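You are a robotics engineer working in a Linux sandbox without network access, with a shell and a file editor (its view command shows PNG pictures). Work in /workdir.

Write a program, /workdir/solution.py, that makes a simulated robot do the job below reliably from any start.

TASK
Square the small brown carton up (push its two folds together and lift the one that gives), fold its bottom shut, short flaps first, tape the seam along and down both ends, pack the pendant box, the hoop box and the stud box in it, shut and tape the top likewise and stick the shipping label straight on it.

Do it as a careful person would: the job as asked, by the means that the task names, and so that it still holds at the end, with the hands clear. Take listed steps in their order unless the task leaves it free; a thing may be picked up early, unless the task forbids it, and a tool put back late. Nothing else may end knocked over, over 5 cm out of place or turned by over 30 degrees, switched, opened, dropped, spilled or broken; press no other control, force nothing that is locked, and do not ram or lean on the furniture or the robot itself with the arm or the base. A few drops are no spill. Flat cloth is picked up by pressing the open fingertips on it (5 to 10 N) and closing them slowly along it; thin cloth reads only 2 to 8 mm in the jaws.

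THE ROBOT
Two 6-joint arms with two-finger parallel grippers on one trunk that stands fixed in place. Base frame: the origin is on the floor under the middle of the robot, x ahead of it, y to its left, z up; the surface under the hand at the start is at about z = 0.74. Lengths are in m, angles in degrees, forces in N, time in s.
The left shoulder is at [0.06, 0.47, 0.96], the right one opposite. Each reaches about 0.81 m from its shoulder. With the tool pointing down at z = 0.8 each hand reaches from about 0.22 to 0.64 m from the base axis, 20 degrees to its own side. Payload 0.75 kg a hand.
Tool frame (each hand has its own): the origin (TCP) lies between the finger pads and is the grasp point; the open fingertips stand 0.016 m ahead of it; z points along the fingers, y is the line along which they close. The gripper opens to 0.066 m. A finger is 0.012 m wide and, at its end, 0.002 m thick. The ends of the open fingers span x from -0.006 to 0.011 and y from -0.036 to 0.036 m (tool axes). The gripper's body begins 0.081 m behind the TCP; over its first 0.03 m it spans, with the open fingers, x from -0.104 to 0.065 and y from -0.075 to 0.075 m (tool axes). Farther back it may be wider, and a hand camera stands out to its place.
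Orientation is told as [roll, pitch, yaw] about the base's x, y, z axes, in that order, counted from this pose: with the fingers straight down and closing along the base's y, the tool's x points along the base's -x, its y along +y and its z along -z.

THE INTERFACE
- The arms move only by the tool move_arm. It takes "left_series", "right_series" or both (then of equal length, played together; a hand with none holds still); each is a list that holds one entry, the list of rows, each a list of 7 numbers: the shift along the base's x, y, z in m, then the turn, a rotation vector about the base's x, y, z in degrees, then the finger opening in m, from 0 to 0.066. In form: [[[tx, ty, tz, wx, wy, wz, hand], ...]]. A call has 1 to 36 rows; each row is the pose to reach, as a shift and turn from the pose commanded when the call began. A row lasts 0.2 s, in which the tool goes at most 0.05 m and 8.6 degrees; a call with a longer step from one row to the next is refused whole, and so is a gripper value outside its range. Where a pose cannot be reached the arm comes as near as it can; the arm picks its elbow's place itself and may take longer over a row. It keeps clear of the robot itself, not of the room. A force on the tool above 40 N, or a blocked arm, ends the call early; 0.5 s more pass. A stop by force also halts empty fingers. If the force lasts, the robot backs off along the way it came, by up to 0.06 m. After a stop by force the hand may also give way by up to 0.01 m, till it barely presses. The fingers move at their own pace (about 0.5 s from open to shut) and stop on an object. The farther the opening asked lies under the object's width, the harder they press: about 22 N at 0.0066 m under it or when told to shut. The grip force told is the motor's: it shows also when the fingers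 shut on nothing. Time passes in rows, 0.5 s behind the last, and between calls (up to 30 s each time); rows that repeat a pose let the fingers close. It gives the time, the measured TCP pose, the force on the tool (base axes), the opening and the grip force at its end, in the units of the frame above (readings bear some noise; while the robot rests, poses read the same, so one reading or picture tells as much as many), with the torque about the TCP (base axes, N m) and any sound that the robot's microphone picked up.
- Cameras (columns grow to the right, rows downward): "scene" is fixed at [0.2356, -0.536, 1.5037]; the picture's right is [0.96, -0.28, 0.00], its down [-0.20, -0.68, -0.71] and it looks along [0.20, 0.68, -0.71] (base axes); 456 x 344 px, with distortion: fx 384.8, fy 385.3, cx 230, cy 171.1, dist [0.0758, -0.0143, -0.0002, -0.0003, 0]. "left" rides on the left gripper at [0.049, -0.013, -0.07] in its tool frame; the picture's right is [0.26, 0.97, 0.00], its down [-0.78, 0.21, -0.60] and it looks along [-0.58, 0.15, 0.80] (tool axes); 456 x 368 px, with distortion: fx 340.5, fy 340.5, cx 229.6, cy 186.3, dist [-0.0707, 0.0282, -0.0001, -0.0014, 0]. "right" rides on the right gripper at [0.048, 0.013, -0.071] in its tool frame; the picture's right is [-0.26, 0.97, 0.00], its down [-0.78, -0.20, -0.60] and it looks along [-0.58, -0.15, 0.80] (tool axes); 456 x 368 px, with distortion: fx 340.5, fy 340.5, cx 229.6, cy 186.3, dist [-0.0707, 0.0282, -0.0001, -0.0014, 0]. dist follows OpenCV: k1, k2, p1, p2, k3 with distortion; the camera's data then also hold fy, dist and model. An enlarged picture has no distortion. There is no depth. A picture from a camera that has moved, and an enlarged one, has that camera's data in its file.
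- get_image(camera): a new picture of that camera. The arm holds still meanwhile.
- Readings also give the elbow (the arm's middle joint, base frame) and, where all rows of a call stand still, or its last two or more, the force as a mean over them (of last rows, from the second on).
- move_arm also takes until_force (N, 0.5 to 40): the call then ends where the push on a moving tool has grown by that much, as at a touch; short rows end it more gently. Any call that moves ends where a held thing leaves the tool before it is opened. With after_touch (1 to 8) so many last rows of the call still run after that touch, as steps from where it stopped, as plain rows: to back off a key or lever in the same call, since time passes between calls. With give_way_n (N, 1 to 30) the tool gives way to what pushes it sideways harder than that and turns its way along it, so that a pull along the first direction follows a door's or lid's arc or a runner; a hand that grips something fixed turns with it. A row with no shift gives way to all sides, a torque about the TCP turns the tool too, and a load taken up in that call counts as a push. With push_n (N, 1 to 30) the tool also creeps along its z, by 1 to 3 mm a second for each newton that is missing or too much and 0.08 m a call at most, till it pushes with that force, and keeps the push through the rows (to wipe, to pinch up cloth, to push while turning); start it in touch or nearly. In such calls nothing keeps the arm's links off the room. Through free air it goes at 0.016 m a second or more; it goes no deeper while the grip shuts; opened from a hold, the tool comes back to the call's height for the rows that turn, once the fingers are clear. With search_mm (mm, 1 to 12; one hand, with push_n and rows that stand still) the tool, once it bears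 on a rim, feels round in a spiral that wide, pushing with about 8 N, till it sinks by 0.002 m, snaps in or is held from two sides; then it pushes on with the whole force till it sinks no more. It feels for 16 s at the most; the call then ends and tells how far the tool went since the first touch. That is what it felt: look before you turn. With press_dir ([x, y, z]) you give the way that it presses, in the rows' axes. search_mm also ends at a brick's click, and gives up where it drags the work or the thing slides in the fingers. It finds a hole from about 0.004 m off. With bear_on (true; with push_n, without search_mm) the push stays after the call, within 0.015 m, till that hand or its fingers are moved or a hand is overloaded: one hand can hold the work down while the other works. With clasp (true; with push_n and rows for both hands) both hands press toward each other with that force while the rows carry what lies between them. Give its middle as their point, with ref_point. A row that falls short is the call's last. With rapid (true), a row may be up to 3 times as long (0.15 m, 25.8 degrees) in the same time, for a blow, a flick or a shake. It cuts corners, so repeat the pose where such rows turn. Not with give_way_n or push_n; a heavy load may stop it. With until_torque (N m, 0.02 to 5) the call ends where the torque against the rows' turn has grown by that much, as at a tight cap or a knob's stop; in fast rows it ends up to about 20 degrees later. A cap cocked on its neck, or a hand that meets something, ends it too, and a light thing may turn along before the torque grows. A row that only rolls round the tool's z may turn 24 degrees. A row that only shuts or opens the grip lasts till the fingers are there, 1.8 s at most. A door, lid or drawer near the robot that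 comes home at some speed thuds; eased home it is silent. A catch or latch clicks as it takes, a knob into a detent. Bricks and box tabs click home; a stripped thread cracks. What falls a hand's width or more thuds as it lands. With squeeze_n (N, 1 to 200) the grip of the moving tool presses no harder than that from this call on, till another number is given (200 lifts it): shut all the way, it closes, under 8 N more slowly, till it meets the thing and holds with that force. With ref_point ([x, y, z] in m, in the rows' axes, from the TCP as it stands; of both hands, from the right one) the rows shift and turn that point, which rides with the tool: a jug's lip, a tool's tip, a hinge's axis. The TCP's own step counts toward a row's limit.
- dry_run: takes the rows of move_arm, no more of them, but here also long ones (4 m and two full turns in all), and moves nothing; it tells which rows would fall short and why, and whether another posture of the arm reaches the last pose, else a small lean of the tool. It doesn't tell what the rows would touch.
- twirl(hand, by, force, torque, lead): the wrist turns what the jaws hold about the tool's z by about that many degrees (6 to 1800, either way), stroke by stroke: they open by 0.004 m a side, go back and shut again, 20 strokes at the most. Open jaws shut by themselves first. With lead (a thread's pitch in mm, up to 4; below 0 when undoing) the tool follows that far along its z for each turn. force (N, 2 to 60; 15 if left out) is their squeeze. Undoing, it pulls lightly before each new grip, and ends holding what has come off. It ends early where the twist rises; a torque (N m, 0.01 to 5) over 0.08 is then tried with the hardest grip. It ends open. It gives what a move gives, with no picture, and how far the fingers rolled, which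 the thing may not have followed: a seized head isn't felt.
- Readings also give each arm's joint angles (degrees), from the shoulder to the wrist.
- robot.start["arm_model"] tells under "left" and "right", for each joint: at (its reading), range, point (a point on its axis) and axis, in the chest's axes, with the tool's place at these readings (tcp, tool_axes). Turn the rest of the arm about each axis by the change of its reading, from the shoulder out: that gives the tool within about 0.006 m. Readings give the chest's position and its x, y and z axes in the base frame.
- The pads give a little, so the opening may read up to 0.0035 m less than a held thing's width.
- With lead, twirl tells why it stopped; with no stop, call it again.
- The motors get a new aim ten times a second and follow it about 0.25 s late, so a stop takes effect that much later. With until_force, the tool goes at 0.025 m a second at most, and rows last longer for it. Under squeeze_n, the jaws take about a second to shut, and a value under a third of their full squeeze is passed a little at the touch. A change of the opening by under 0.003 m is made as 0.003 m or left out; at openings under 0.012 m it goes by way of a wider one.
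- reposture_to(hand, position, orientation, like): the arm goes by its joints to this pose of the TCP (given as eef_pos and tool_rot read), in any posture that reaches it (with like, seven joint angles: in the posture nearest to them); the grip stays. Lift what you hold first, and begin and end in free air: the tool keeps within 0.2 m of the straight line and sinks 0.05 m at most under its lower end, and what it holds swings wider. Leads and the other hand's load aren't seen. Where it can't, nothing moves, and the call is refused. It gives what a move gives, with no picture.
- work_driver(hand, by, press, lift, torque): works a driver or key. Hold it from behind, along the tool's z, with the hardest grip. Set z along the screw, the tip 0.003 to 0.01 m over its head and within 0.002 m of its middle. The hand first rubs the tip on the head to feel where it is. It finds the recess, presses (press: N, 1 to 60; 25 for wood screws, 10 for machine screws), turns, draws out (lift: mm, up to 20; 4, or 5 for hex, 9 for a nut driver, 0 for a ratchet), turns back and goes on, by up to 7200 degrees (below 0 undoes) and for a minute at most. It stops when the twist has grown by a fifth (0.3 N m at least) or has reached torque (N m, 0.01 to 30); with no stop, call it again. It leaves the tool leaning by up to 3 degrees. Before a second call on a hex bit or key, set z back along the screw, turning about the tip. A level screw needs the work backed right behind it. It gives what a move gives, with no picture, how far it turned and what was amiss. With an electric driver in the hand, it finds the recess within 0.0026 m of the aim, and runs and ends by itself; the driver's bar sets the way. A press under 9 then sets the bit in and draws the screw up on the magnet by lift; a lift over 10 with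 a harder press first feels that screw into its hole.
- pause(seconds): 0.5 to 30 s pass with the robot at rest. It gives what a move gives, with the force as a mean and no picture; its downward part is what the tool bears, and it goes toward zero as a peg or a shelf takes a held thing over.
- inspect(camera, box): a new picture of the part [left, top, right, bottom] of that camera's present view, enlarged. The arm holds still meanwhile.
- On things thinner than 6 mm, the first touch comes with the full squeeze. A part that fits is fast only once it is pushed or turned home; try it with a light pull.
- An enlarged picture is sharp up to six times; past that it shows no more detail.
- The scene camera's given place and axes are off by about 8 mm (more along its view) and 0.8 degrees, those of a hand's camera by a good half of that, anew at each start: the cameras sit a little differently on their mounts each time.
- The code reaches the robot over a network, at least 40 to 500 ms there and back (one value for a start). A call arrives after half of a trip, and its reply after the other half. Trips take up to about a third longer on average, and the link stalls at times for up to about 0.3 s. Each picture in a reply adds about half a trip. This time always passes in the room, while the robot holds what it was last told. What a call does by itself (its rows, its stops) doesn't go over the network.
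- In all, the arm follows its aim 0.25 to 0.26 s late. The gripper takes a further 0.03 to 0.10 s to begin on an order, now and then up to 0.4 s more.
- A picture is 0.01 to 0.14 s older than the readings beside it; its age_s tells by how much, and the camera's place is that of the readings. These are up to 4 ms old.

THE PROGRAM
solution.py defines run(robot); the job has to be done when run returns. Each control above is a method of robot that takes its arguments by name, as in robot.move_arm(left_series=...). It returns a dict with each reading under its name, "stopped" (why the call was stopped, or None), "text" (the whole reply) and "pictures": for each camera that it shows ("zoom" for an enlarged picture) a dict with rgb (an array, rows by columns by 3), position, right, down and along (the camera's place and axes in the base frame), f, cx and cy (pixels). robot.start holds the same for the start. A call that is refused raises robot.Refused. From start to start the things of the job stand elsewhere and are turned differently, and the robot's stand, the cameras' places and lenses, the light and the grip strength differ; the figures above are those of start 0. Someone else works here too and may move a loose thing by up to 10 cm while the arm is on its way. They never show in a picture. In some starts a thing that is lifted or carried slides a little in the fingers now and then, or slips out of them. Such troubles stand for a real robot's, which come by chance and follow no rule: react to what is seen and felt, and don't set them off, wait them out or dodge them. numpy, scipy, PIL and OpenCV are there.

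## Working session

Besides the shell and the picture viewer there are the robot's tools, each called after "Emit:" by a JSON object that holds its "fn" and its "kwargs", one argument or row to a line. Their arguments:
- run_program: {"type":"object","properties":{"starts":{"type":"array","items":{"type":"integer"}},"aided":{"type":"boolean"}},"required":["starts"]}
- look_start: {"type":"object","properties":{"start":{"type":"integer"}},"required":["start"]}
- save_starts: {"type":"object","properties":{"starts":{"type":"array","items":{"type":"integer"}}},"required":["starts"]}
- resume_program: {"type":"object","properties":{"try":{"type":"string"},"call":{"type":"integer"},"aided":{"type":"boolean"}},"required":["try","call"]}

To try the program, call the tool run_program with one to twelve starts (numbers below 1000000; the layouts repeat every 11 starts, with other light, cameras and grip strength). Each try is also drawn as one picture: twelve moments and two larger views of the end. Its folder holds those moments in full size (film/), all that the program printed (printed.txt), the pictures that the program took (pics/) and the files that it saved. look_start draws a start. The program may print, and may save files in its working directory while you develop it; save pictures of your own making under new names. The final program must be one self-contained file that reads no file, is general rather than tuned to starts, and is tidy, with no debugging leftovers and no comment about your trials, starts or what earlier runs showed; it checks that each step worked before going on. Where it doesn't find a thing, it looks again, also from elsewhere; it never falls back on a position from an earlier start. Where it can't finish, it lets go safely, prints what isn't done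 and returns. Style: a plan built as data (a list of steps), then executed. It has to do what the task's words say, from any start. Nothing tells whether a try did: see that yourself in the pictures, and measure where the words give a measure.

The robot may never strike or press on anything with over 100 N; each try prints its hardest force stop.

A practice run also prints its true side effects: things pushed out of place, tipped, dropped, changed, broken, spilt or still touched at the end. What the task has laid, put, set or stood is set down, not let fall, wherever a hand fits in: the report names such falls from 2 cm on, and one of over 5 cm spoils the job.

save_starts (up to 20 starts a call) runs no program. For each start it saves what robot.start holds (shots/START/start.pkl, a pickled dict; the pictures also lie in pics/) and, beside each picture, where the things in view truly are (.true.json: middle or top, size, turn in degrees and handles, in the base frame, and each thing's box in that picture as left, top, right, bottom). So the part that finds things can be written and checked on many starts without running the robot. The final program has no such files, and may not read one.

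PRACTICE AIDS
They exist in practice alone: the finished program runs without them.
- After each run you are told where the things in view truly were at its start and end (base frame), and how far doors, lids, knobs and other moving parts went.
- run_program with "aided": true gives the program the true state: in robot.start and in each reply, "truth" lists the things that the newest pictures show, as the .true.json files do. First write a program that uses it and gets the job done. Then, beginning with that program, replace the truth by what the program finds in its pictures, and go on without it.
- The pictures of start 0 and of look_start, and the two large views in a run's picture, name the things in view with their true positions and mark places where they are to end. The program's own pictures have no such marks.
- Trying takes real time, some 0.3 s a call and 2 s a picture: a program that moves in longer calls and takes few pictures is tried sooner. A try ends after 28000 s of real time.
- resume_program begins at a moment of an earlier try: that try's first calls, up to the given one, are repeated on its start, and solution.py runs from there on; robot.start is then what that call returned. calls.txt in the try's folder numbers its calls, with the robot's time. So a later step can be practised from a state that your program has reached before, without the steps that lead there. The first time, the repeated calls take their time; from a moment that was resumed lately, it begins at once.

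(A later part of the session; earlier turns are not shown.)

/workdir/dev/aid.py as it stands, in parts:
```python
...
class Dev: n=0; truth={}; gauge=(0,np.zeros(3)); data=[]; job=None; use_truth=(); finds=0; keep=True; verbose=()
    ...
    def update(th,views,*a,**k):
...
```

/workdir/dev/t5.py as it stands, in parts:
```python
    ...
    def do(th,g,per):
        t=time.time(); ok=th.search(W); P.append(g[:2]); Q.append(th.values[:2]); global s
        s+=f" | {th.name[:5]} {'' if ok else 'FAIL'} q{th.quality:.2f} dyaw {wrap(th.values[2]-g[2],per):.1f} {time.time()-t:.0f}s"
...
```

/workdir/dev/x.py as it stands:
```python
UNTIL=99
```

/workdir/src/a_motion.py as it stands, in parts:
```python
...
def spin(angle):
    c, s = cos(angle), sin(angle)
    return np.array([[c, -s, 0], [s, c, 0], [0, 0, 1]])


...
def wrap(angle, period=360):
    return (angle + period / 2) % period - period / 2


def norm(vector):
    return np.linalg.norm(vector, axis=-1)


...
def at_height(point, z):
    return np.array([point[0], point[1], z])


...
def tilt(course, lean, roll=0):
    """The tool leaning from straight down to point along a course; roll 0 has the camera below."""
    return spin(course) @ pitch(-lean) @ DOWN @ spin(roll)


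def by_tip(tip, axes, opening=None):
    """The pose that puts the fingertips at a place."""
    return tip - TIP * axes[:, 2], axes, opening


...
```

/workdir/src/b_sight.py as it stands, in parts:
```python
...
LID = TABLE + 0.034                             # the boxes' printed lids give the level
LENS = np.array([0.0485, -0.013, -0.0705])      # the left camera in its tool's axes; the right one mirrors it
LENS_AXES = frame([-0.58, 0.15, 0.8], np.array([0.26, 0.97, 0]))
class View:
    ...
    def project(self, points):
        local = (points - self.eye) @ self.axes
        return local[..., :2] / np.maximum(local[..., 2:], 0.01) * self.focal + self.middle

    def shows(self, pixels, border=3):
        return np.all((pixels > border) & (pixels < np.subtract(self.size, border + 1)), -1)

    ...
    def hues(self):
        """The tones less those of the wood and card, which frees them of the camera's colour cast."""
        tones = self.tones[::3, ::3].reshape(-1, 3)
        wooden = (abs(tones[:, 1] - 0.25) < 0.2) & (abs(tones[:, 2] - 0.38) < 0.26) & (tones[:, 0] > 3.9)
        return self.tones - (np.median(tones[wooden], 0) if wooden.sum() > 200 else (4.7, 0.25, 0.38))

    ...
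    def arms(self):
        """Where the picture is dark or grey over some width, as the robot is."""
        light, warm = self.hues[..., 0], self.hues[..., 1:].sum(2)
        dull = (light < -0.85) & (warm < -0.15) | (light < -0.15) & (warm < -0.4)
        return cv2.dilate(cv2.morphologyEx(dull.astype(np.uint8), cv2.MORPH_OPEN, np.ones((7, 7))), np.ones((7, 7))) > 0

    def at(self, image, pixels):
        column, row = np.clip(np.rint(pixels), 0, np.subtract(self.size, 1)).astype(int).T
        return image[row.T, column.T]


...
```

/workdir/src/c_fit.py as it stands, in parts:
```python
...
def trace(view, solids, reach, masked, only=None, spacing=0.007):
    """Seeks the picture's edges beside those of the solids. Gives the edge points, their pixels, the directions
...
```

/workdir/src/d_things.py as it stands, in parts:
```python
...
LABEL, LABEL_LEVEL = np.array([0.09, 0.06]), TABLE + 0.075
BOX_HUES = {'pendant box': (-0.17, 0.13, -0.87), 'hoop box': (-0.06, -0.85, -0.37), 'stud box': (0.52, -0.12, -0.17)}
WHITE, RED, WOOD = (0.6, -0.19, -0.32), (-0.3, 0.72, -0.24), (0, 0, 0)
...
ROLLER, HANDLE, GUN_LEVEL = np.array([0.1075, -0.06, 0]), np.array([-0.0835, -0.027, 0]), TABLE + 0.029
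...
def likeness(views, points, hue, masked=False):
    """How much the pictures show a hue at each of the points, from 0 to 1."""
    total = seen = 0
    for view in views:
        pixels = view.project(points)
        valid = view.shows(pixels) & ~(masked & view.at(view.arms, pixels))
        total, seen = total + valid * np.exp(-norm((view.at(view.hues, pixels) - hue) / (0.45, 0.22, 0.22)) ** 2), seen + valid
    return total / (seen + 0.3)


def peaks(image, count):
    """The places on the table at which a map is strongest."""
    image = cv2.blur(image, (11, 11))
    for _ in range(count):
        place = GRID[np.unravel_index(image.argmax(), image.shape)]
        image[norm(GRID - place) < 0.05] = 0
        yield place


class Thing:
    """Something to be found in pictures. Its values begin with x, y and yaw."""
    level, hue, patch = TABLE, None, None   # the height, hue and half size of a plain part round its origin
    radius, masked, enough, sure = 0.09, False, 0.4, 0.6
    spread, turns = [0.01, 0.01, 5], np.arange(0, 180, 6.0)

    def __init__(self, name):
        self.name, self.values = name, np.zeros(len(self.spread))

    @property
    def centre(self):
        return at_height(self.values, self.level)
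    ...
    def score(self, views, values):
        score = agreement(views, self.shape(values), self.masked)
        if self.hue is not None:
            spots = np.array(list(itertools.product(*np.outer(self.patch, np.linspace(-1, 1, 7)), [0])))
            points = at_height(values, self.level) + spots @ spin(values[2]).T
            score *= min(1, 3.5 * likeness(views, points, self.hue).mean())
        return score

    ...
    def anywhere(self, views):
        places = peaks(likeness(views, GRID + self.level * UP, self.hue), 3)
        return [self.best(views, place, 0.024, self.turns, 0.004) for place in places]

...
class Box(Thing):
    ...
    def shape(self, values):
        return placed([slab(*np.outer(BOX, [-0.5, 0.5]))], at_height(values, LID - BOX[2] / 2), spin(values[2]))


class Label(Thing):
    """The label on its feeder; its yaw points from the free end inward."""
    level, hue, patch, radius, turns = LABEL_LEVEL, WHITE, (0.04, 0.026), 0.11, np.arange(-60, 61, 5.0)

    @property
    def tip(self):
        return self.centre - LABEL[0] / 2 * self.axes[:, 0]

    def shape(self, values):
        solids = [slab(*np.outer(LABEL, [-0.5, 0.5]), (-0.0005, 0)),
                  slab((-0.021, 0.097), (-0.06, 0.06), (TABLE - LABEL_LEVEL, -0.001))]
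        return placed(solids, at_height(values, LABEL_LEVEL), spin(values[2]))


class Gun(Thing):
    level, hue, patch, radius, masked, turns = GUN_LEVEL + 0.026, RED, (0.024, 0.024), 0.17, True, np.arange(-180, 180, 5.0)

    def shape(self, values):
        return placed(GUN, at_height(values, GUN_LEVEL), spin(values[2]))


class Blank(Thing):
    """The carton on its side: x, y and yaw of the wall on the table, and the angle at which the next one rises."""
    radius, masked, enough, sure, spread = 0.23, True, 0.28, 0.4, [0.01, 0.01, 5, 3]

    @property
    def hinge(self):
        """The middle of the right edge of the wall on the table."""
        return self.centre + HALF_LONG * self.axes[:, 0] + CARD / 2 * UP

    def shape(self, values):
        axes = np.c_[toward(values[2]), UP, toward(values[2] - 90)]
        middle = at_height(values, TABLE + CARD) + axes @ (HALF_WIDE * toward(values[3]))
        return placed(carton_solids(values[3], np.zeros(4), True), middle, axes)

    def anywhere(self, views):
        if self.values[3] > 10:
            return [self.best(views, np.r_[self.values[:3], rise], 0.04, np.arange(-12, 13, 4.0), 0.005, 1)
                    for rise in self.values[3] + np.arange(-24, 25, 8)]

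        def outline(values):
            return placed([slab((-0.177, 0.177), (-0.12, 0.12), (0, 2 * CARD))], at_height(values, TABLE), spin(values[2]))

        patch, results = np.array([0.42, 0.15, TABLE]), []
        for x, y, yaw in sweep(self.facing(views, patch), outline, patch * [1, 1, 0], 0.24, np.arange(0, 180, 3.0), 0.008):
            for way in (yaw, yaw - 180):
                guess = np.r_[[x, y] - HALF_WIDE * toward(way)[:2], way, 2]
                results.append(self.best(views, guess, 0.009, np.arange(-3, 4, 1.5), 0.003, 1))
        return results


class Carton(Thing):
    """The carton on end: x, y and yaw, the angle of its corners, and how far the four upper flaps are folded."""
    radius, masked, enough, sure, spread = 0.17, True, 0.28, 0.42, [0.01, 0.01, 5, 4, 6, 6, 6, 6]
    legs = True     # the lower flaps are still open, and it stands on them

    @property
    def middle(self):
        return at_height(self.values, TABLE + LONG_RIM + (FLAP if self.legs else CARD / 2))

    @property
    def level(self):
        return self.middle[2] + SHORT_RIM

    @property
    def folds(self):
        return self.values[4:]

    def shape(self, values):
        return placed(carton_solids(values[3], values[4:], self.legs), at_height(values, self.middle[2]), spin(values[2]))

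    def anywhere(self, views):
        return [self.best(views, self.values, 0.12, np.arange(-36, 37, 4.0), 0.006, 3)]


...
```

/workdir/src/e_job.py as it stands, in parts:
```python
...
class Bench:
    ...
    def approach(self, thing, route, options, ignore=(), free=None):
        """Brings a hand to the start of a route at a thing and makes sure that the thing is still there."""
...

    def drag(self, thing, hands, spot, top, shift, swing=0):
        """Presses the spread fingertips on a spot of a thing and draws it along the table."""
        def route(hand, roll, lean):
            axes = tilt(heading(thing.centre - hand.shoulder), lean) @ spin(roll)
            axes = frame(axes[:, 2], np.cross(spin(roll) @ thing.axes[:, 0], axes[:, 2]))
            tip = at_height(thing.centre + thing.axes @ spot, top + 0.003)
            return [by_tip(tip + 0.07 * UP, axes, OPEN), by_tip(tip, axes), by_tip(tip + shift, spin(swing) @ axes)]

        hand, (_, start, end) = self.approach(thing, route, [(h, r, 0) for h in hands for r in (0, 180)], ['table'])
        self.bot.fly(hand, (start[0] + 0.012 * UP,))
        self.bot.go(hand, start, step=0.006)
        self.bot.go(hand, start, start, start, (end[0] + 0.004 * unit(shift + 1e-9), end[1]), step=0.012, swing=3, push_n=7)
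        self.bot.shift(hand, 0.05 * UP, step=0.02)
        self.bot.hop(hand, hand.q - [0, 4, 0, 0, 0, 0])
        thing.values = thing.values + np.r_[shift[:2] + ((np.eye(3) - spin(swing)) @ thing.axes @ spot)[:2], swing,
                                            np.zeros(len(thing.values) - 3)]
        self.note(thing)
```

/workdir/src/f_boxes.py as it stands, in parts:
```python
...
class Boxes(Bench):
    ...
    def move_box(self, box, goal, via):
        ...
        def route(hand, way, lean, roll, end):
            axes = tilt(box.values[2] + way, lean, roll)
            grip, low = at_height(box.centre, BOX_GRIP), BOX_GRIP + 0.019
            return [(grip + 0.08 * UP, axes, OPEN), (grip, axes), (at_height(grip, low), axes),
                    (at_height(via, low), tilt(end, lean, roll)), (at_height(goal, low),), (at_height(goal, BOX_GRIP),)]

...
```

```bash
cd /workdir; python3 - <<'E'
s=open('src/e_job.py').read()
old=s[s.index("    def drag("):s.index("        self.bot.fly(hand, (start[0] + 0.012")]
new='''    def drag(self, thing, hands, spot, top, shift, swing=0):
        """Presses the spread fingertips on a spot of a thing and draws it along the table."""
        def route(hand, lean, roll, way):
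            axes = tilt(thing.values[2] + way, lean, roll)
            tip = at_height(thing.centre + thing.axes @ spot, top + 0.003)
            return [by_tip(tip + 0.07 * UP, axes, OPEN), by_tip(tip, axes), by_tip(tip + shift, spin(swing) @ axes)]

        ways = (0, 180) if thing is self.blank else (90, -90)
        options = list(itertools.product(hands, (0, 15, 28), (0, 180), ways))
        hand, (_, start, end) = self.approach(thing, route, options, ['table', *self.boxes])
'''
s=s.replace(old,new)
open('src/e_job.py','w').write(s)
E
python3 dev/fake.py 2 3 2>&1 | cut -c1-330
```

```text
-- 2 edge 0.290 tip [ 0.574 -0.08 ] leaflet 0.62 display 0.53
   calls 149 rows 357 pics 47 1s
-- 3 edge 0.230 tip [ 0.564 -0.036] leaflet 0.62 display 0.47
   calls 146 rows 345 pics 47 1s
```

Emit:
{"fn": "run_program", "kwargs": {
  "starts": [13,16,21],
  "aided": true
}}

```text
start 13: the program ran to its end; ended at 202 s after 139 calls; force stops 0; side effects: none; picture: runs/070_start13/film.png
truly, at the start (base frame, m): small brown carton middle [0.449, 0.245, 0.742], turned -64.0 degrees; pendant box middle [0.477, -0.169, 0.757], turned 6.0 degrees; small brown carton inside top [0.413, 0.228, 0.819], turned -64.0 degrees; hoop box middle [0.354, 0.016, 0.757], turned -90.0 degrees; stud box middle [0.539, -0.058, 0.757], turned -76.0 degrees; shipping label middle [0.619, -0.081, 0.815], turned -91.0 degrees; small brown carton left bottom flap middle [0.366, 0.233, 0.748], turned to 0.0 degrees (shut 90.0, open 0.0); small brown carton front bottom flap middle [0.373, 0.209, 0.742], turned to -0.0 degrees (shut 90.0, open 0.0); small brown carton back bottom flap middle [0.438, 0.074, 0.751], turned to 0.0 degrees (shut 90.0, open 0.0);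 small brown carton left wall middle [0.438, 0.268, 0.748], turned to 2.0 degrees (shut 90.0, open 0.0); small brown carton right bottom flap middle [0.453, 0.053, 0.744], turned to -0.0 degrees (shut 90.0, open 0.0); small brown carton back wall middle [0.514, 0.11, 0.751], turned to 178.0 degrees (shut 90.0, open 0.0); small brown carton left top flap middle [0.51, 0.303, 0.748], turned to 0.0 degrees (shut 90.0, open 0.0); small brown carton front top flap middle [0.524, 0.282, 0.742], turned to -0.0 degrees (shut 90.0, open 0.0); small brown carton back top flap middle [0.589, 0.147, 0.751], turned to 0.0 degrees (shut 90.0, open 0.0); hook bar middle [0.597, -0.52, 0.748], turned -90.0 degrees
truly, at the end (base frame, m): pendant box middle [0.477, -0.169, 0.757], turned 6.0 degrees; small brown carton inside top [0.413, 0.228, 0.819], turned -64.0 degrees; hoop box middle [0.354, 0.016, 0.757], turned -90.0 degrees; stud box middle [0.539, -0.058, 0.757], turned -76.0 degrees; shipping label middle [0.619, -0.081, 0.815], turned -91.0 degrees; red tape gun middle [0.504, 0.504, 0.769], turned 10.0 degrees; small brown carton left bottom flap middle [0.366, 0.233, 0.748], turned to 0.0 degrees (shut 90.0, open 0.0); small brown carton left wall middle [0.438, 0.268, 0.748], turned to 2.0 degrees (shut 90.0, open 0.0); small brown carton front bottom flap middle [0.373, 0.209, 0.742], turned to -0.0 degrees (shut 90.0, open 0.0); small brown carton left top flap middle [0.51, 0.303, 0.748], turned to 0.0 degrees (shut 90.0, open 0.0); small brown carton front top flap middle [0.524, 0.282, 0.742], turned to -0.0 degrees (shut 90.0, open 0.0)
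truly, parts that move: small brown carton left bottom flap turns from 90 (shut) to 0 (open) degrees: 0 at the start, 0 to 0 on the way, 0 at the end; small brown carton front bottom flap turns from 90 (shut) to 0 (open) degrees: -0 at the start, -0 to -0 on the way, -0 at the end; small brown carton back bottom flap turns from 90 (shut) to 0 (open) degrees: 0 at the start, 0 to 0 on the way, 0 at the end; small brown carton left wall turns from 90 (shut) to 0 (open) degrees: 2 at the start, 2 to 2 on the way, 2 at the end; small brown carton right bottom flap turns from 90 (shut) to 0 (open) degrees: -0 at the start, -0 to -0 on the way, -0 at the end; small brown carton back wall turns from 90 (shut) to 0 (open) degrees: 178 at the start, 178 to 178 on the way, 178 at the end; small brown carton left top flap turns from 90 (shut) to 0 (open) degrees: 0 at the start, 0 to 0 on the way, 0 at the end; small brown carton front top flap turns from 90 (shut) to 0 (open) degrees: -0 at the start, -0 to -0 on the way, -0 at the end
gauge 0.4 [0.    0.001 0.   ] | pend q0.78 1mm -0d | hoop q0.77 1mm 1d | stud q0.90 1mm 0d | labe q0.70 1mm -0d | tape q0.75 0mm 0d | cart q0.66 2mm 0d
edge 0.295 tip [ 0.574 -0.075] leaflet 0.76 display 0.61
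== 0 ('survey',) done: call 78 t 122
  f7 pendan sr q0.21 NOT FOUND [ 0.479 -0.165] [6] err [1, 0, 0] 2s
  f8 pendan slr q0.77 [ 0.479 -0.164] [6] err [1, 1, 0] 1s
  f9 pendan sr q0.15 NOT FOUND [ 0.479 -0.164] [6] err [1, 1, 0] 2s
  f10 pendan slr q0.82 [ 0.479 -0.164] [6] err [1, 1, 0] 1s
  f11 pendan sr q0.19 NOT FOUND [ 0.479 -0.164] [6] err [1, 1, 0] 2s
  f12 pendan slr q0.79 [ 0.479 -0.164] [6] err [1, 1, 0] 1s
  f13 pendan sr q0.20 NOT FOUND [ 0.479 -0.164] [6] err [1, 1, 0] 2s
  f14 pendan slr q0.80 [ 0.479 -0.164] [6] err [1, 1, 0] 1s
STOP ('clear_boxes',) Failed('no hand gets at the pendant box') f_boxes.py:63 f_boxes.py:43 e_job.py:127
    c [0.48  0.182 0.746] yaw -64 uz 0.00 vz 0.00 nz 1.00 phi 2

start 16: the program ran to its end; ended at 269 s after 182 calls; force stops 0; side effects: none; picture: runs/070_start16/film.png
truly, at the start (base frame, m): pendant box middle [0.284, -0.09, 0.757], turned -120.0 degrees; small brown carton inside top [0.28, 0.275, 0.818], turned -90.0 degrees; hoop box middle [0.411, -0.108, 0.757], turned -144.0 degrees; stud box middle [0.503, 0.13, 0.757], turned 129.0 degrees; shipping label middle [0.513, -0.05, 0.815], turned -90.0 degrees; small brown carton left top flap middle [0.4, 0.3, 0.748], turned to 0.0 degrees (shut 90.0, open 0.0); small brown carton front top flap middle [0.404, 0.275, 0.742], turned to 0.0 degrees (shut 90.0, open 0.0); small brown carton left wall middle [0.32, 0.3, 0.748], turned to 2.0 degrees (shut 90.0, open 0.0); small brown carton left bottom flap middle [0.24, 0.3, 0.748], turned to 0.0 degrees (shut 90.0, open 0.0); small brown carton back top flap middle [0.404, 0.125, 0.751], turned to 0.0 degrees (shut 90.0, open 0.0); red tape gun middle [0.354, 0.504, 0.769], turned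 10.0 degrees; small brown carton back wall middle [0.32, 0.125, 0.751], turned to 178.0 degrees (shut 90.0, open 0.0); small brown carton right top flap middle [0.4, 0.1, 0.744], turned to -0.0 degrees (shut 90.0, open 0.0); small brown carton right wall middle [0.32, 0.1, 0.744], turned to 2.0 degrees (shut 90.0, open 0.0); small brown carton back bottom flap middle [0.236, 0.125, 0.751], turned to 0.0 degrees (shut 90.0, open 0.0); leaflet middle [0.689, 0.28, 0.873], turned -90.0 degrees
truly, at the end (base frame, m): pendant box middle [0.298, -0.6, 0.757], turned -89.0 degrees; small brown carton inside top [0.28, 0.275, 0.818], turned -90.0 degrees; hoop box middle [0.411, -0.108, 0.757], turned -144.0 degrees; stud box middle [0.503, 0.13, 0.757], turned 129.0 degrees; shipping label middle [0.513, -0.05, 0.815], turned -90.0 degrees; red tape gun middle [0.354, 0.504, 0.769], turned 10.0 degrees; small brown carton left bottom flap middle [0.24, 0.3, 0.748], turned to 0.0 degrees (shut 90.0, open 0.0); small brown carton left wall middle [0.32, 0.3, 0.748], turned to 2.0 degrees (shut 90.0, open 0.0); hook bar middle [0.447, -0.52, 0.748], turned -90.0 degrees; small brown carton left top flap middle [0.4, 0.3, 0.748], turned to 0.0 degrees (shut 90.0, open 0.0); black fan pendant middle [0.455, -0.315, 0.77], turned -90.0 degrees; small brown carton front top flap middle [0.404, 0.275, 0.742], turned to 0.0 degrees (shut 90.0, open 0.0); gold fan pendant middle [0.491, -0.315, 0.77], turned -90.0 degrees; copper fan pendant middle [0.527, -0.315, 0.77], turned -90.0 degrees; rack foot middle [0.555, -0.52, 0.859], turned -90.0 degrees; black fan pendant middle [0.563, -0.315, 0.77], turned -90.0 degrees
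truly, parts that move: small brown carton left top flap turns from 90 (shut) to 0 (open) degrees: 0 at the start, 0 to 0 on the way, 0 at the end; small brown carton front top flap turns from 90 (shut) to 0 (open) degrees: 0 at the start, 0 to 0 on the way, 0 at the end; small brown carton left wall turns from 90 (shut) to 0 (open) degrees: 2 at the start, 2 to 2 on the way, 2 at the end; small brown carton left bottom flap turns from 90 (shut) to 0 (open) degrees: 0 at the start, 0 to 0 on the way, 0 at the end; small brown carton back top flap turns from 90 (shut) to 0 (open) degrees: 0 at the start, 0 to 0 on the way, 0 at the end; small brown carton back wall turns from 90 (shut) to 0 (open) degrees: 178 at the start, 178 to 178 on the way, 178 at the end; small brown carton right top flap turns from 90 (shut) to 0 (open) degrees: -0 at the start, -0 to -0 on the way, -0 at the end; small brown carton right wall turns from 90 (shut) to 0 (open) degrees: 2 at the start, 2 to 2 on the way, 2 at the end
gauge -0.9 [-0.003  0.004  0.   ] | pend q0.75 1mm 0d | hoop q0.68 1mm 0d | stud q0.86 1mm 0d | labe q0.63 1mm -0d | tape q0.72 2mm 0d | cart q0.52 2mm 0d
edge 0.165 tip [ 0.463 -0.054] leaflet 0.60 display 0.44
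== 0 ('survey',) done: call 79 t 131
  f7 pendan sr q0.81 [ 0.282 -0.091] [59] err [2, 0, 0] 0s
  f8 pendan sr q0.73 [ 0.29 -0.6 ] [90] err [4, 1, -1] 1s
  f9 hoop b sr q0.14 NOT FOUND [ 0.407 -0.111] [35] err [1, 0, 0] 1s
  f10 hoop b slr q0.60 [ 0.407 -0.111] [35] err [1, 0, 0] 2s
  f11 hoop b sr q0.16 NOT FOUND [ 0.407 -0.111] [35] err [1, 0, 0] 2s
  f12 hoop b slr q0.62 [ 0.407 -0.11 ] [34] err [1, 0, -1] 1s
  f13 hoop b sr q0.13 NOT FOUND [ 0.407 -0.11 ] [34] err [1, 0, -1] 1s
  f14 hoop b slr q0.60 [ 0.407 -0.111] [35] err [1, 0, 0] 1s
  f15 hoop b sr q0.15 NOT FOUND [ 0.407 -0.111] [35] err [1, 0, 0] 2s
  f16 hoop b slr q0.57 [ 0.408 -0.11 ] [35] err [1, 0, 0] 2s
STOP ('clear_boxes',) Failed('no hand gets at the hoop box') f_boxes.py:63 f_boxes.py:43 e_job.py:127
    c [0.32  0.199 0.746] yaw -91 uz 0.00 vz 0.00 nz 1.00 phi 2

start 21: the program ran to its end; ended at 213 s after 133 calls; force stops 0; side effects: none; picture: runs/070_start21/film.png
truly, at the start (base frame, m): pendant box middle [0.347, 0.066, 0.757], turned 19.0 degrees; small brown carton inside top [0.286, 0.181, 0.819], turned 8.0 degrees; hoop box middle [0.242, -0.11, 0.757], turned -96.0 degrees; stud box middle [0.395, -0.042, 0.757], turned -25.0 degrees; shipping label middle [0.57, -0.018, 0.815], turned -106.0 degrees; small brown carton back top flap middle [0.416, 0.324, 0.751], turned to 0.0 degrees (shut 90.0, open 0.0); red tape gun middle [0.354, 0.504, 0.769], turned 10.0 degrees; leaflet middle [0.687, 0.31, 0.873], turned -95.0 degrees; small brown carton back wall middle [0.428, 0.241, 0.751], turned to 178.0 degrees (shut 90.0, open 0.0); small brown carton front top flap middle [0.268, 0.303, 0.742], turned to -0.0 degrees (shut 90.0, open 0.0); small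 brown carton back bottom flap middle [0.44, 0.159, 0.751], turned to 0.0 degrees (shut 90.0, open 0.0); small brown carton left bottom flap middle [0.266, 0.137, 0.748], turned to 0.0 degrees (shut 90.0, open 0.0); small brown carton left top flap middle [0.244, 0.295, 0.748], turned to 0.0 degrees (shut 90.0, open 0.0); small brown carton front bottom flap middle [0.292, 0.137, 0.742], turned to -0.0 degrees (shut 90.0, open 0.0); small brown carton left wall middle [0.255, 0.216, 0.748], turned to 2.0 degrees (shut 90.0, open 0.0); black fan pendant middle [0.455, -0.315, 0.77], turned -90.0 degrees
truly, at the end (base frame, m): pendant box middle [0.347, 0.066, 0.757], turned 19.0 degrees; small brown carton inside top [0.286, 0.181, 0.819], turned 8.0 degrees; hoop box middle [0.242, -0.11, 0.757], turned -96.0 degrees; stud box middle [0.395, -0.042, 0.757], turned -25.0 degrees; shipping label middle [0.57, -0.018, 0.815], turned -106.0 degrees; red tape gun middle [0.354, 0.504, 0.769], turned 10.0 degrees; small brown carton left top flap middle [0.244, 0.295, 0.748], turned to 0.0 degrees (shut 90.0, open 0.0); small brown carton front top flap middle [0.268, 0.303, 0.742], turned to -0.0 degrees (shut 90.0, open 0.0); small brown carton back top flap middle [0.416, 0.324, 0.751], turned to 0.0 degrees (shut 90.0, open 0.0); hook bar middle [0.447, -0.52, 0.748], turned -90.0 degrees; black fan pendant middle [0.455, -0.315, 0.77], turned -90.0 degrees; small brown carton left wall middle [0.255, 0.216, 0.748], turned to 2.0 degrees (shut 90.0, open 0.0); gold fan pendant middle [0.491, -0.315, 0.77], turned -90.0 degrees; small brown carton back wall middle [0.428, 0.241, 0.751], turned to 178.0 degrees (shut 90.0, open 0.0); copper fan pendant middle [0.527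, -0.315, 0.77], turned -90.0 degrees; rack foot middle [0.555, -0.52, 0.859], turned -90.0 degrees
truly, parts that move: small brown carton back top flap turns from 90 (shut) to 0 (open) degrees: 0 at the start, 0 to 0 on the way, 0 at the end; small brown carton back wall turns from 90 (shut) to 0 (open) degrees: 178 at the start, 178 to 178 on the way, 178 at the end; small brown carton front top flap turns from 90 (shut) to 0 (open) degrees: -0 at the start, -0 to -0 on the way, -0 at the end; small brown carton back bottom flap turns from 90 (shut) to 0 (open) degrees: 0 at the start, 0 to 0 on the way, 0 at the end; small brown carton left bottom flap turns from 90 (shut) to 0 (open) degrees: 0 at the start, 0 to 0 on the way, 0 at the end; small brown carton left top flap turns from 90 (shut) to 0 (open) degrees: 0 at the start, 0 to 0 on the way, 0 at the end; small brown carton front bottom flap turns from 90 (shut) to 0 (open) degrees: -0 at the start, -0 to -0 on the way, -0 at the end; small brown carton left wall turns from 90 (shut) to 0 (open) degrees: 2 at the start, 2 to 2 on the way, 2 at the end
gauge 0.1 [-0.001  0.001  0.   ] | pend q0.77 1mm 0d | hoop q0.76 4mm -1d | stud q0.87 1mm 0d | labe q0.65 1mm 1d | tape q0.50 3mm -0d | cart q0.56 2mm 1d
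edge 0.170 tip [ 0.526 -0.004] leaflet 0.59 display 0.46
== 0 ('survey',) done: call 79 t 129
  f7 hoop b sr q0.20 NOT FOUND [ 0.24  -0.112] [83] err [-1, -4, -1] 2s
  f8 hoop b slr q0.48 [ 0.24 -0.11] [84] err [-1, -1, 0] 2s
  f9 hoop b sr q0.17 NOT FOUND [ 0.24 -0.11] [84] err [-1, -1, 0] 1s
  f10 hoop b slr q0.47 [ 0.24 -0.11] [84] err [-1, -1, 0] 2s
  f11 hoop b sr q0.07 NOT FOUND [ 0.24 -0.11] [84] err [-1, -1, 0] 2s
  f12 hoop b slr q0.47 [ 0.24 -0.11] [84] err [-1, -1, 0] 2s
  f13 hoop b sr q0.08 NOT FOUND [ 0.24 -0.11] [84] err [-1, -1, 0] 2s
  f14 hoop b slr q0.49 [ 0.24 -0.11] [84] err [-1, -1, 0] 2s
STOP ('clear_boxes',) Failed('no hand gets at the hoop box') f_boxes.py:63 f_boxes.py:43 e_job.py:127
    c [0.352 0.233 0.746] yaw 8 uz 0.00 vz 0.00 nz 1.00 phi 2
```

```bash
cd /workdir; cat > dev/finds.py <<'E'
"""finds.py run/number ... : redoes a find and draws it"""
FAKE=True
exec(open('/workdir/dev/aid.py').read())
class R_: pass
r=R_(); r.start=pickle.load(open('/workdir/shots/7/start.pkl','rb')); B=Bot(r)
def load(spec):
    run,n=spec.split('/'); d=pickle.load(open(glob.glob(f'/workdir/runs/{run}/find_{int(n):03d}.pkl' if '_' in run else f'/workdir/runs/{run}_*/find_{int(n):03d}.pkl')[0],'rb'))
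    th=object.__new__(globals()[d['cls']]); th.__dict__.update(d['before']); V=[]
    for f in d['views']: v=object.__new__(View); v.__dict__.update(f); v.hand=v.hand and getattr(B,v.hand); V.append(v)
    return th,V,d['true']
def draw(v,solids,masked=True,scale=1.0):
    im=cv2.resize(v.rgb,None,fx=scale,fy=scale,interpolation=cv2.INTER_CUBIC)
    if masked: im[cv2.resize(v.arms.astype(np.uint8),None,fx=scale,fy=scale)>0,2]=130
    e,px,ac,off,pl=trace(v,solids,0.0015,masked)
    for p,s in zip(px,pl): cv2.circle(im,tuple(int(round(16*k)) for k in (p+.5)*scale-.5),20,(0,255,0) if s>.5 else (255,0,255),-1,cv2.LINE_AA,4)
    return im
def sheet(ims,cols):
    H=max(i.shape[0] for i in ims); W=max(i.shape[1] for i in ims); cols=min(cols,len(ims)); out=np.zeros((H*-(-len(ims)//cols),W*cols,3),np.uint8)
    for k,i in enumerate(ims): out[k//cols*H:k//cols*H+i.shape[0],k%cols*W:k%cols*W+i.shape[1]]=i
    cv2.imwrite('/workdir/pics/m.png',out[...,::-1])
if __name__=='__main__':
    ims=[]
    for spec in sys.argv[1:]:
        th,V,tv=load(spec); t=time.time(); ok=th.update(V); tv=None if tv is None else np.where(np.isnan(tv),th.values,tv)
        print(spec,th.name,ok,'q%.2f'%th.quality,th.values,*(() if tv is None else ('err',np.round(np.r_[(th.values-tv)[:2]*1000,wrap((th.values-tv)[2:])]),'true scores',[round(th.score([v],tv),2) for v in V])),'%.1fs'%(time.time()-t))
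        ims+=[draw(v,th.shape(th.values),True) for v in V]
    sheet(ims[:12],4)
E
python3 dev/finds.py 070_start13/7 070_start16/9 070_start21/7 070_start21/11
```

```text
070_start13/7 pendant box False q0.21 [ 0.479 -0.165  6.303] err [ 1. -0. -0.] true scores [np.float64(0.0), np.float64(0.75)] 1.6s
070_start16/9 hoop box False q0.14 [ 0.407 -0.111 35.416] err [ 1. -0.  0.] true scores [np.float64(0.01), np.float64(0.26)] 1.5s
070_start21/7 hoop box False q0.20 [ 0.24  -0.112 83.493] err [-1. -4. -1.] true scores [np.float64(0.05), np.float64(0.33)] 1.5s
070_start21/11 hoop box False q0.07 [ 0.24  -0.11  84.365] err [-1. -1.  0.] true scores [np.float64(0.03), np.float64(0.24)] 1.5s
```

View /workdir/pics/m.png

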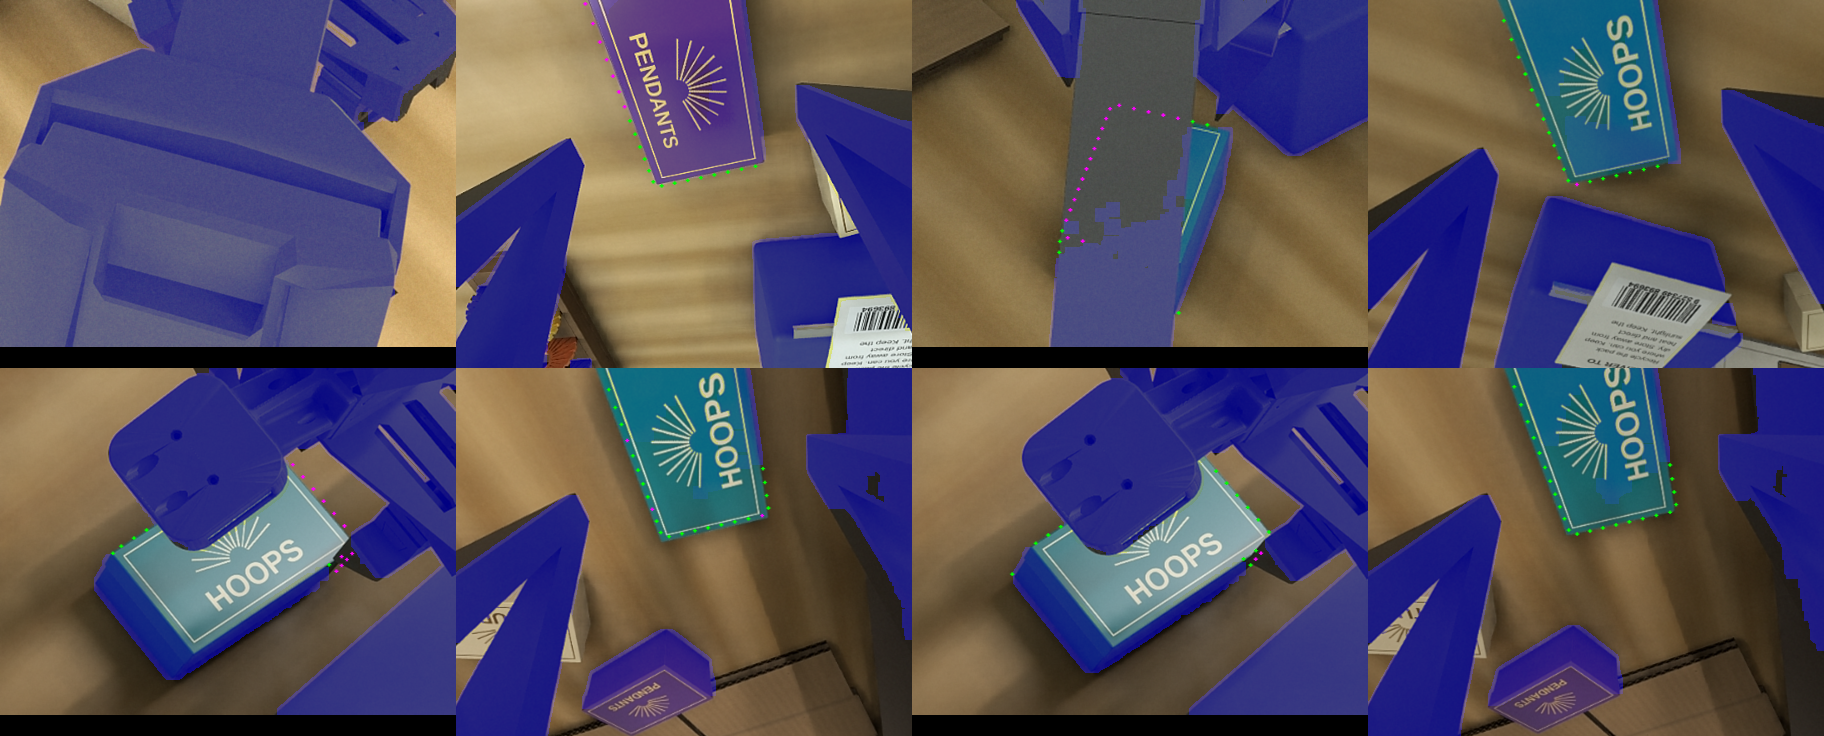

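```bash
cd /workdir; python3 - <<'E'
s=open('src/b_sight.py').read()
old=s[s.index('''        """The tones less those of the wood'''):s.index("    def at(self")]
new='''        """The tones set so that the wood has its known hue, which frees them of the camera's colour cast."""
        tones = self.tones[::3, ::3].reshape(-1, 3)
        wooden = (abs(tones[:, 1] - WOOD[1]) < 0.2) & (abs(tones[:, 2] - WOOD[2]) < 0.26) & (tones[:, 0] > 3.9)
        hues = self.tones - (np.median(tones[wooden], 0) - WOOD if wooden.sum() > 200 else (4.7, 0, 0))
        hues[..., 1:] /= np.maximum(norm(hues[..., 1:]) / 0.5, 1)[..., None]
        return hues

    @functools.cached_property
    def arms(self):
        """Where the picture is grey and not bright over some width, as the robot is."""
        dull = (norm(self.hues[..., 1:]) < 0.24) & (self.hues[..., 0] < 0.1)
        return cv2.dilate(cv2.morphologyEx(dull.astype(np.uint8), cv2.MORPH_OPEN, np.ones((7, 7))), np.ones((7, 7))) > 0

'''
s=s.replace(old,new)
s=s.replace("LENS = np","WOOD = (0, 0.25, 0.38)                          # lightness, redness and yellowness of the table and the card\nLENS = np",1)
open('src/b_sight.py','w').write(s)
s=open('src/d_things.py').read()
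old=s[s.index("BOX_HUES"):s.index("CELL =")]
s=s.replace(old,'''BOX_HUES = {'pendant box': (-0.17, 0.3, -0.4), 'hoop box': (-0.1, -0.49, 0), 'stud box': (0.52, 0.13, 0.21)}
WHITE, RED = (0.6, 0.06, 0.06), (-0.3, 0.49, 0.07)
''')
old=s[s.index("    total = seen = 0"):s.index("    return total / (seen")]
s=s.replace(old,'''    total, seen, leeway = 0, 0, (0.45 if hue[0] > 0 else 0.9, 0.2, 0.2)
    for view in views:
        pixels = view.project(points)
        valid = view.shows(pixels) & ~(masked & view.at(view.arms, pixels))
        total, seen = total + valid * np.exp(-norm((view.at(view.hues, pixels) - hue) / leeway) ** 2), seen + valid
''')
s=s.replace("0.09, False, 0.4, 0.6","0.09, True, 0.4, 0.6").replace("likeness(views, points, self.hue).mean()","likeness(views, points, self.hue, self.masked).mean()")
s=s.replace("    level, hue, patch, radius, turns = LABEL_LEVEL, WHITE, (0.04, 0.026), 0.11, np.arange(-60, 61, 5.0)","    level, hue, patch, radius, masked, turns = LABEL_LEVEL, WHITE, (0.04, 0.026), 0.11, False, np.arange(-60, 61, 5.0)")
s=s.replace("radius, masked, turns = GUN_LEVEL + 0.026, RED, (0.024, 0.024), 0.17, True,","radius, turns = GUN_LEVEL + 0.026, RED, (0.024, 0.024), 0.17,")
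s=s.replace("radius, masked, enough, sure, spread = 0.23, True,","radius, enough, sure, spread = 0.23,").replace("radius, masked, enough, sure, spread = 0.17, True,","radius, enough, sure, spread = 0.17,")
open('src/d_things.py','w').write(s)
s=open('src/f_boxes.py').read()
s=s.replace("[(grip + 0.08 * UP, axes, OPEN),","[(grip + 0.08 * UP + 0.04 * axes[:, 0], axes, OPEN),")
open('src/f_boxes.py','w').write(s)
s=open('src/e_job.py').read()
s=s.replace("[by_tip(tip + 0.07 * UP, axes, OPEN), by_tip(tip, axes),","[by_tip(tip + 0.09 * UP + 0.03 * axes[:, 0], axes, OPEN), by_tip(tip, axes),")
open('src/e_job.py','w').write(s)
E
sed -i 's/round(th.score(\[v\],tv),2)/round(float(th.score([v],tv)),2)/' dev/finds.py
python3 dev/finds.py 070_start13/7 070_start16/9 070_start21/7 070_start21/11
sed -i "1a FAKE=True" dev/data.py; sed -i "1,3{/^import time/!b};" dev/data.py; head -4 dev/data.py; sed -i 's/th.search(W)/th.update(W,False)/' dev/t5.py;  cp pics/m.png pics/m1.png; python3 dev/t5.py 069_start{0,3}; cp pics/m1.png pics/m.png
```

```text
070_start13/7 pendant box False q0.00 [ 0.479 -0.165  6.303] err [ 1. -0. -0.] true scores [0.0, 0.0] 1.2s
070_start16/9 hoop box False q0.00 [ 0.407 -0.111 35.416] err [ 1. -0.  0.] true scores [0.0, 0.0] 1.2s
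070_start21/7 hoop box False q0.00 [ 0.24  -0.112 83.493] err [-1. -4. -1.] true scores [0.0, 0.0] 1.2s
070_start21/11 hoop box False q0.00 [ 0.24  -0.11  84.365] err [-1. -1.  0.] true scores [0.0, 0.0] 1.2s
"""loads the pictures of a run's data.pkl as views"""
FAKE=True
import time,os
exec(open('/workdir/dev/aid.py').read())
069_start0  | penda  q0.84 dyaw -0.8 4s | hoop   q0.74 dyaw 0.3 4s | stud   q0.76 dyaw -0.9 4s | label  q0.59 dyaw -0.6 4s | blank  q0.52 dyaw 0.1 15s | gun  q0.77 dyaw -0.4 7s 
   gauge -0.4 [0.005 0.002] [1.4, 0.2, 1.2, 1.2, 1.7, 2.0] edge 0.25
069_start3  | penda  q0.78 dyaw 1.2 4s | hoop   q0.84 dyaw -0.2 3s | stud   q0.77 dyaw 0.0 3s | label FAIL q0.27 dyaw 6.0 3s | blank  q0.47 dyaw 0.1 14s | gun  q0.75 dyaw -0.2 7s 
   gauge -14.7 [-0.111  0.132] [147.8, 142.1, 141.6, 472.1, 56.9, 11.0] edge 0.245
```

View /workdir/pics/m.png

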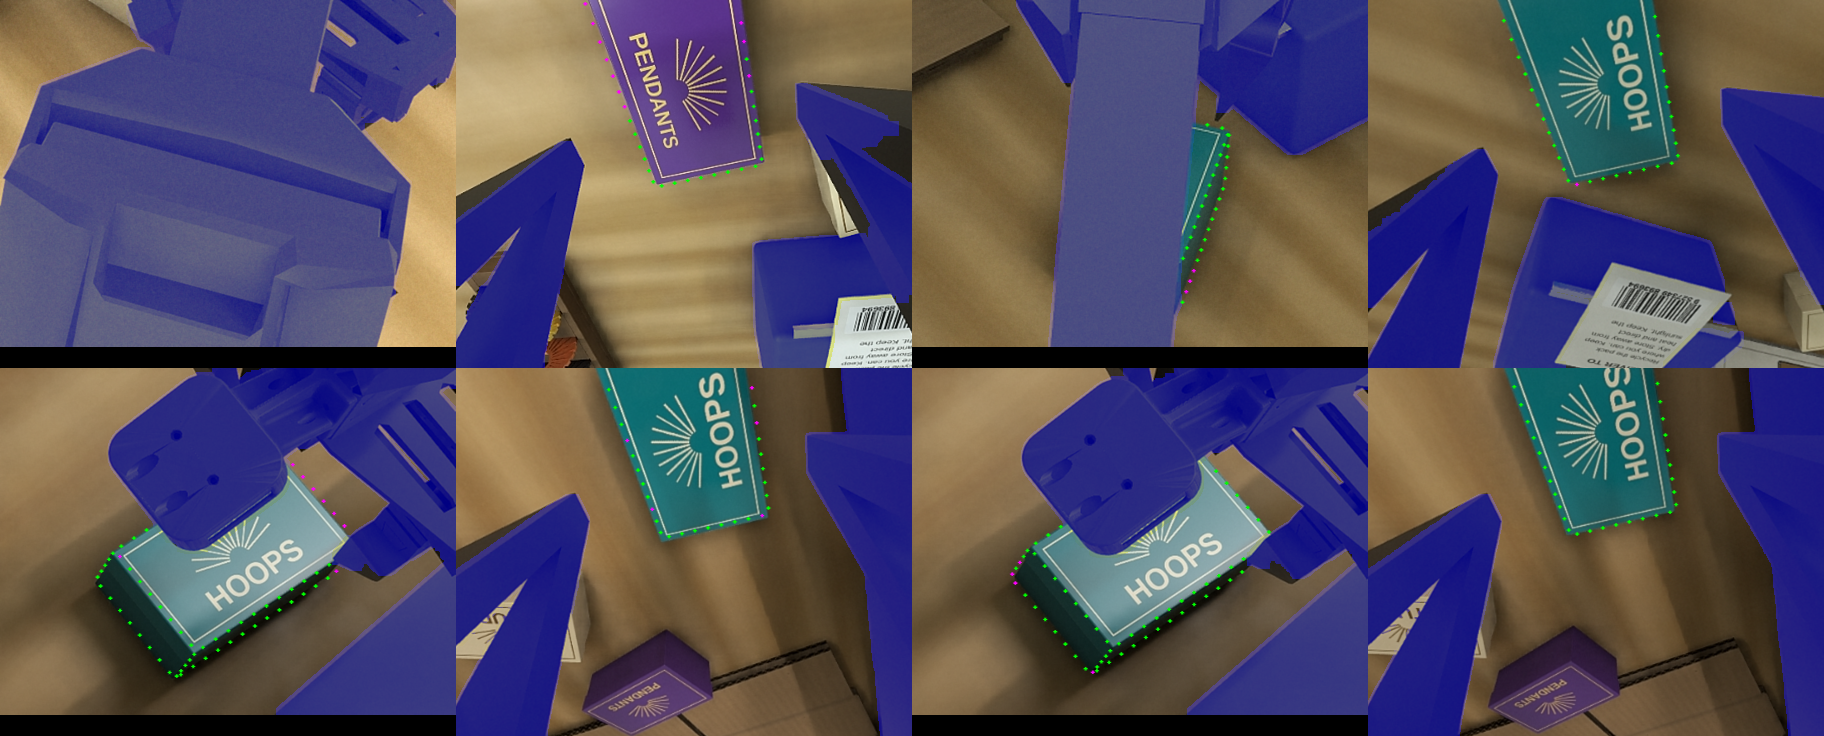

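```bash
cd /workdir; python3 - <<'E'
s=open('src/d_things.py').read()
s=s.replace('''    """The places on the table at which a map is strongest."""
    image = cv2.blur(image, (11, 11))''','''    """The places on the table at which a map stands out from what lies round them."""
    image = cv2.blur(image, (11, 11)) - 1.5 * cv2.blur(image, (35, 35))''').replace("< 0.05] = 0","< 0.05] = -1").replace("self.hue), 3)","self.hue), 4)")
open('src/d_things.py','w').write(s)
E
sed -i "s/th.__dict__.update(d\['before'\]); V=\[\]/th.__dict__.update(d['before']); V=[]; d['cls']=='Box' and setattr(th,'hue',BOX_HUES[th.name])/" dev/finds.py
python3 dev/finds.py 070_start13/7 070_start16/9 070_start21/7 070_start21/11;  python3 dev/t5.py 069_start{3,4}; ls runs/070_start13/*.pkl | head -20; tail -3 runs/070_start13/calls.txt | cut -c1-200
```

```text
070_start13/7 pendant box True q0.86 [ 0.477 -0.164  6.054] err [-1.  1. -0.] true scores [0.0, 0.86] 0.4s
070_start16/9 hoop box True q0.92 [ 0.406 -0.111 35.093] err [-0. -1. -0.] true scores [0.22, 0.86] 0.4s
070_start21/7 hoop box True q0.84 [ 0.239 -0.11  81.856] err [-2. -2. -2.] true scores [0.16, 0.74] 0.4s
070_start21/11 hoop box True q0.84 [ 0.239 -0.11  82.184] err [-2. -2. -2.] true scores [0.1, 0.69] 0.4s
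069_start3  | penda  q0.78 dyaw 1.2 5s | hoop   q0.84 dyaw -0.2 4s | stud   q0.79 dyaw -0.1 4s | label  q0.64 dyaw -0.4 4s | blank  q0.47 dyaw 0.1 16s | gun  q0.75 dyaw -0.2 10s 
   gauge -0.2 [-0.004  0.003] [1.4, 1.0, 0.7, 1.9, 1.3, 0.9] edge 0.245
069_start4  | penda  q0.87 dyaw -0.6 4s | hoop   q0.72 dyaw -0.2 3s | stud   q0.82 dyaw -0.0 4s | label  q0.56 dyaw 1.1 3s | blank  q0.55 dyaw -0.2 16s | gun  q0.79 dyaw 0.8 6s 
   gauge -0.4 [-0.002  0.002] [0.5, 0.4, 1.6, 3.1, 0.3, 0.9] edge 0.2
runs/070_start13/find_007.pkl
runs/070_start13/find_008.pkl
runs/070_start13/find_009.pkl
runs/070_start13/find_010.pkl
runs/070_start13/find_011.pkl
runs/070_start13/find_012.pkl
runs/070_start13/find_013.pkl
runs/070_start13/find_014.pkl
runs/070_start13/mark_00_121.60_0.2433_-0.4706.pkl
137 199.0 s get_image
138 201.1 s reposture_to
139 201.8 s get_image
```

Emit:
{"fn": "resume_program", "kwargs": {
  "try": "070_start13",
  "call": 78,
  "aided": true
}}

```text
start 13: the program crashed; ended at 122 s after 1 calls; force stops 0; side effects: none; picture: runs/071_start13/film.png
truly, at the start (base frame, m): small brown carton middle [0.449, 0.245, 0.742], turned -64.0 degrees; pendant box middle [0.477, -0.169, 0.757], turned 6.0 degrees; small brown carton inside top [0.413, 0.228, 0.819], turned -64.0 degrees; hoop box middle [0.354, 0.016, 0.757], turned -90.0 degrees; stud box middle [0.539, -0.058, 0.757], turned -76.0 degrees; shipping label middle [0.619, -0.081, 0.815], turned -91.0 degrees; small brown carton left bottom flap middle [0.366, 0.233, 0.748], turned to 0.0 degrees (shut 90.0, open 0.0); small brown carton front bottom flap middle [0.373, 0.209, 0.742], turned to -0.0 degrees (shut 90.0, open 0.0); small brown carton back bottom flap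 middle [0.438, 0.074, 0.751], turned to 0.0 degrees (shut 90.0, open 0.0); small brown carton left wall middle [0.438, 0.268, 0.748], turned to 2.0 degrees (shut 90.0, open 0.0); small brown carton right bottom flap middle [0.453, 0.053, 0.744], turned to -0.0 degrees (shut 90.0, open 0.0); small brown carton back wall middle [0.514, 0.11, 0.751], turned to 178.0 degrees (shut 90.0, open 0.0); small brown carton left top flap middle [0.51, 0.303, 0.748], turned to 0.0 degrees (shut 90.0, open 0.0); small brown carton front top flap middle [0.524, 0.282, 0.742], turned to -0.0 degrees (shut 90.0, open 0.0); small brown carton back top flap middle [0.589, 0.147, 0.751], turned to 0.0 degrees (shut 90.0, open 0.0); hook bar middle [0.597, -0.52, 0.748], turned -90.0 degrees
truly, at the end (base frame, m): small brown carton middle [0.449, 0.245, 0.742], turned -64.0 degrees; pendant box middle [0.477, -0.169, 0.757], turned 6.0 degrees; small brown carton inside top [0.413, 0.228, 0.819], turned -64.0 degrees; hoop box middle [0.354, 0.016, 0.757], turned -90.0 degrees; stud box middle [0.539, -0.058, 0.757], turned -76.0 degrees; shipping label middle [0.619, -0.081, 0.815], turned -91.0 degrees; small brown carton left bottom flap middle [0.366, 0.233, 0.748], turned to 0.0 degrees (shut 90.0, open 0.0); red tape gun middle [0.504, 0.504, 0.769], turned 10.0 degrees; small brown carton left wall middle [0.438, 0.268, 0.748], turned to 2.0 degrees (shut 90.0, open 0.0); small brown carton front bottom flap middle [0.373, 0.209, 0.742], turned to -0.0 degrees (shut 90.0, open 0.0); small brown carton left top flap middle [0.51, 0.303, 0.748], turned to 0.0 degrees (shut 90.0, open 0.0); small brown carton front top flap middle [0.524, 0.282, 0.742], turned to -0.0 degrees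 (shut 90.0, open 0.0)
truly, parts that move: small brown carton left bottom flap turns from 90 (shut) to 0 (open) degrees: 0 at the start, 0 to 0 on the way, 0 at the end; small brown carton front bottom flap turns from 90 (shut) to 0 (open) degrees: -0 at the start, -0 to -0 on the way, -0 at the end; small brown carton back bottom flap turns from 90 (shut) to 0 (open) degrees: 0 at the start, 0 to 0 on the way, 0 at the end; small brown carton left wall turns from 90 (shut) to 0 (open) degrees: 2 at the start, 2 to 2 on the way, 2 at the end; small brown carton right bottom flap turns from 90 (shut) to 0 (open) degrees: -0 at the start, -0 to -0 on the way, -0 at the end; small brown carton back wall turns from 90 (shut) to 0 (open) degrees: 178 at the start, 178 to 178 on the way, 178 at the end; small brown carton left top flap turns from 90 (shut) to 0 (open) degrees: 0 at the start, 0 to 0 on the way, 0 at the end; small brown carton front top flap turns from 90 (shut) to 0 (open) degrees: -0 at the start, -0 to -0 on the way, -0 at the end
Traceback (most recent call last):
  File "<string>", line 100, in run
IndexError: list index out of range
```

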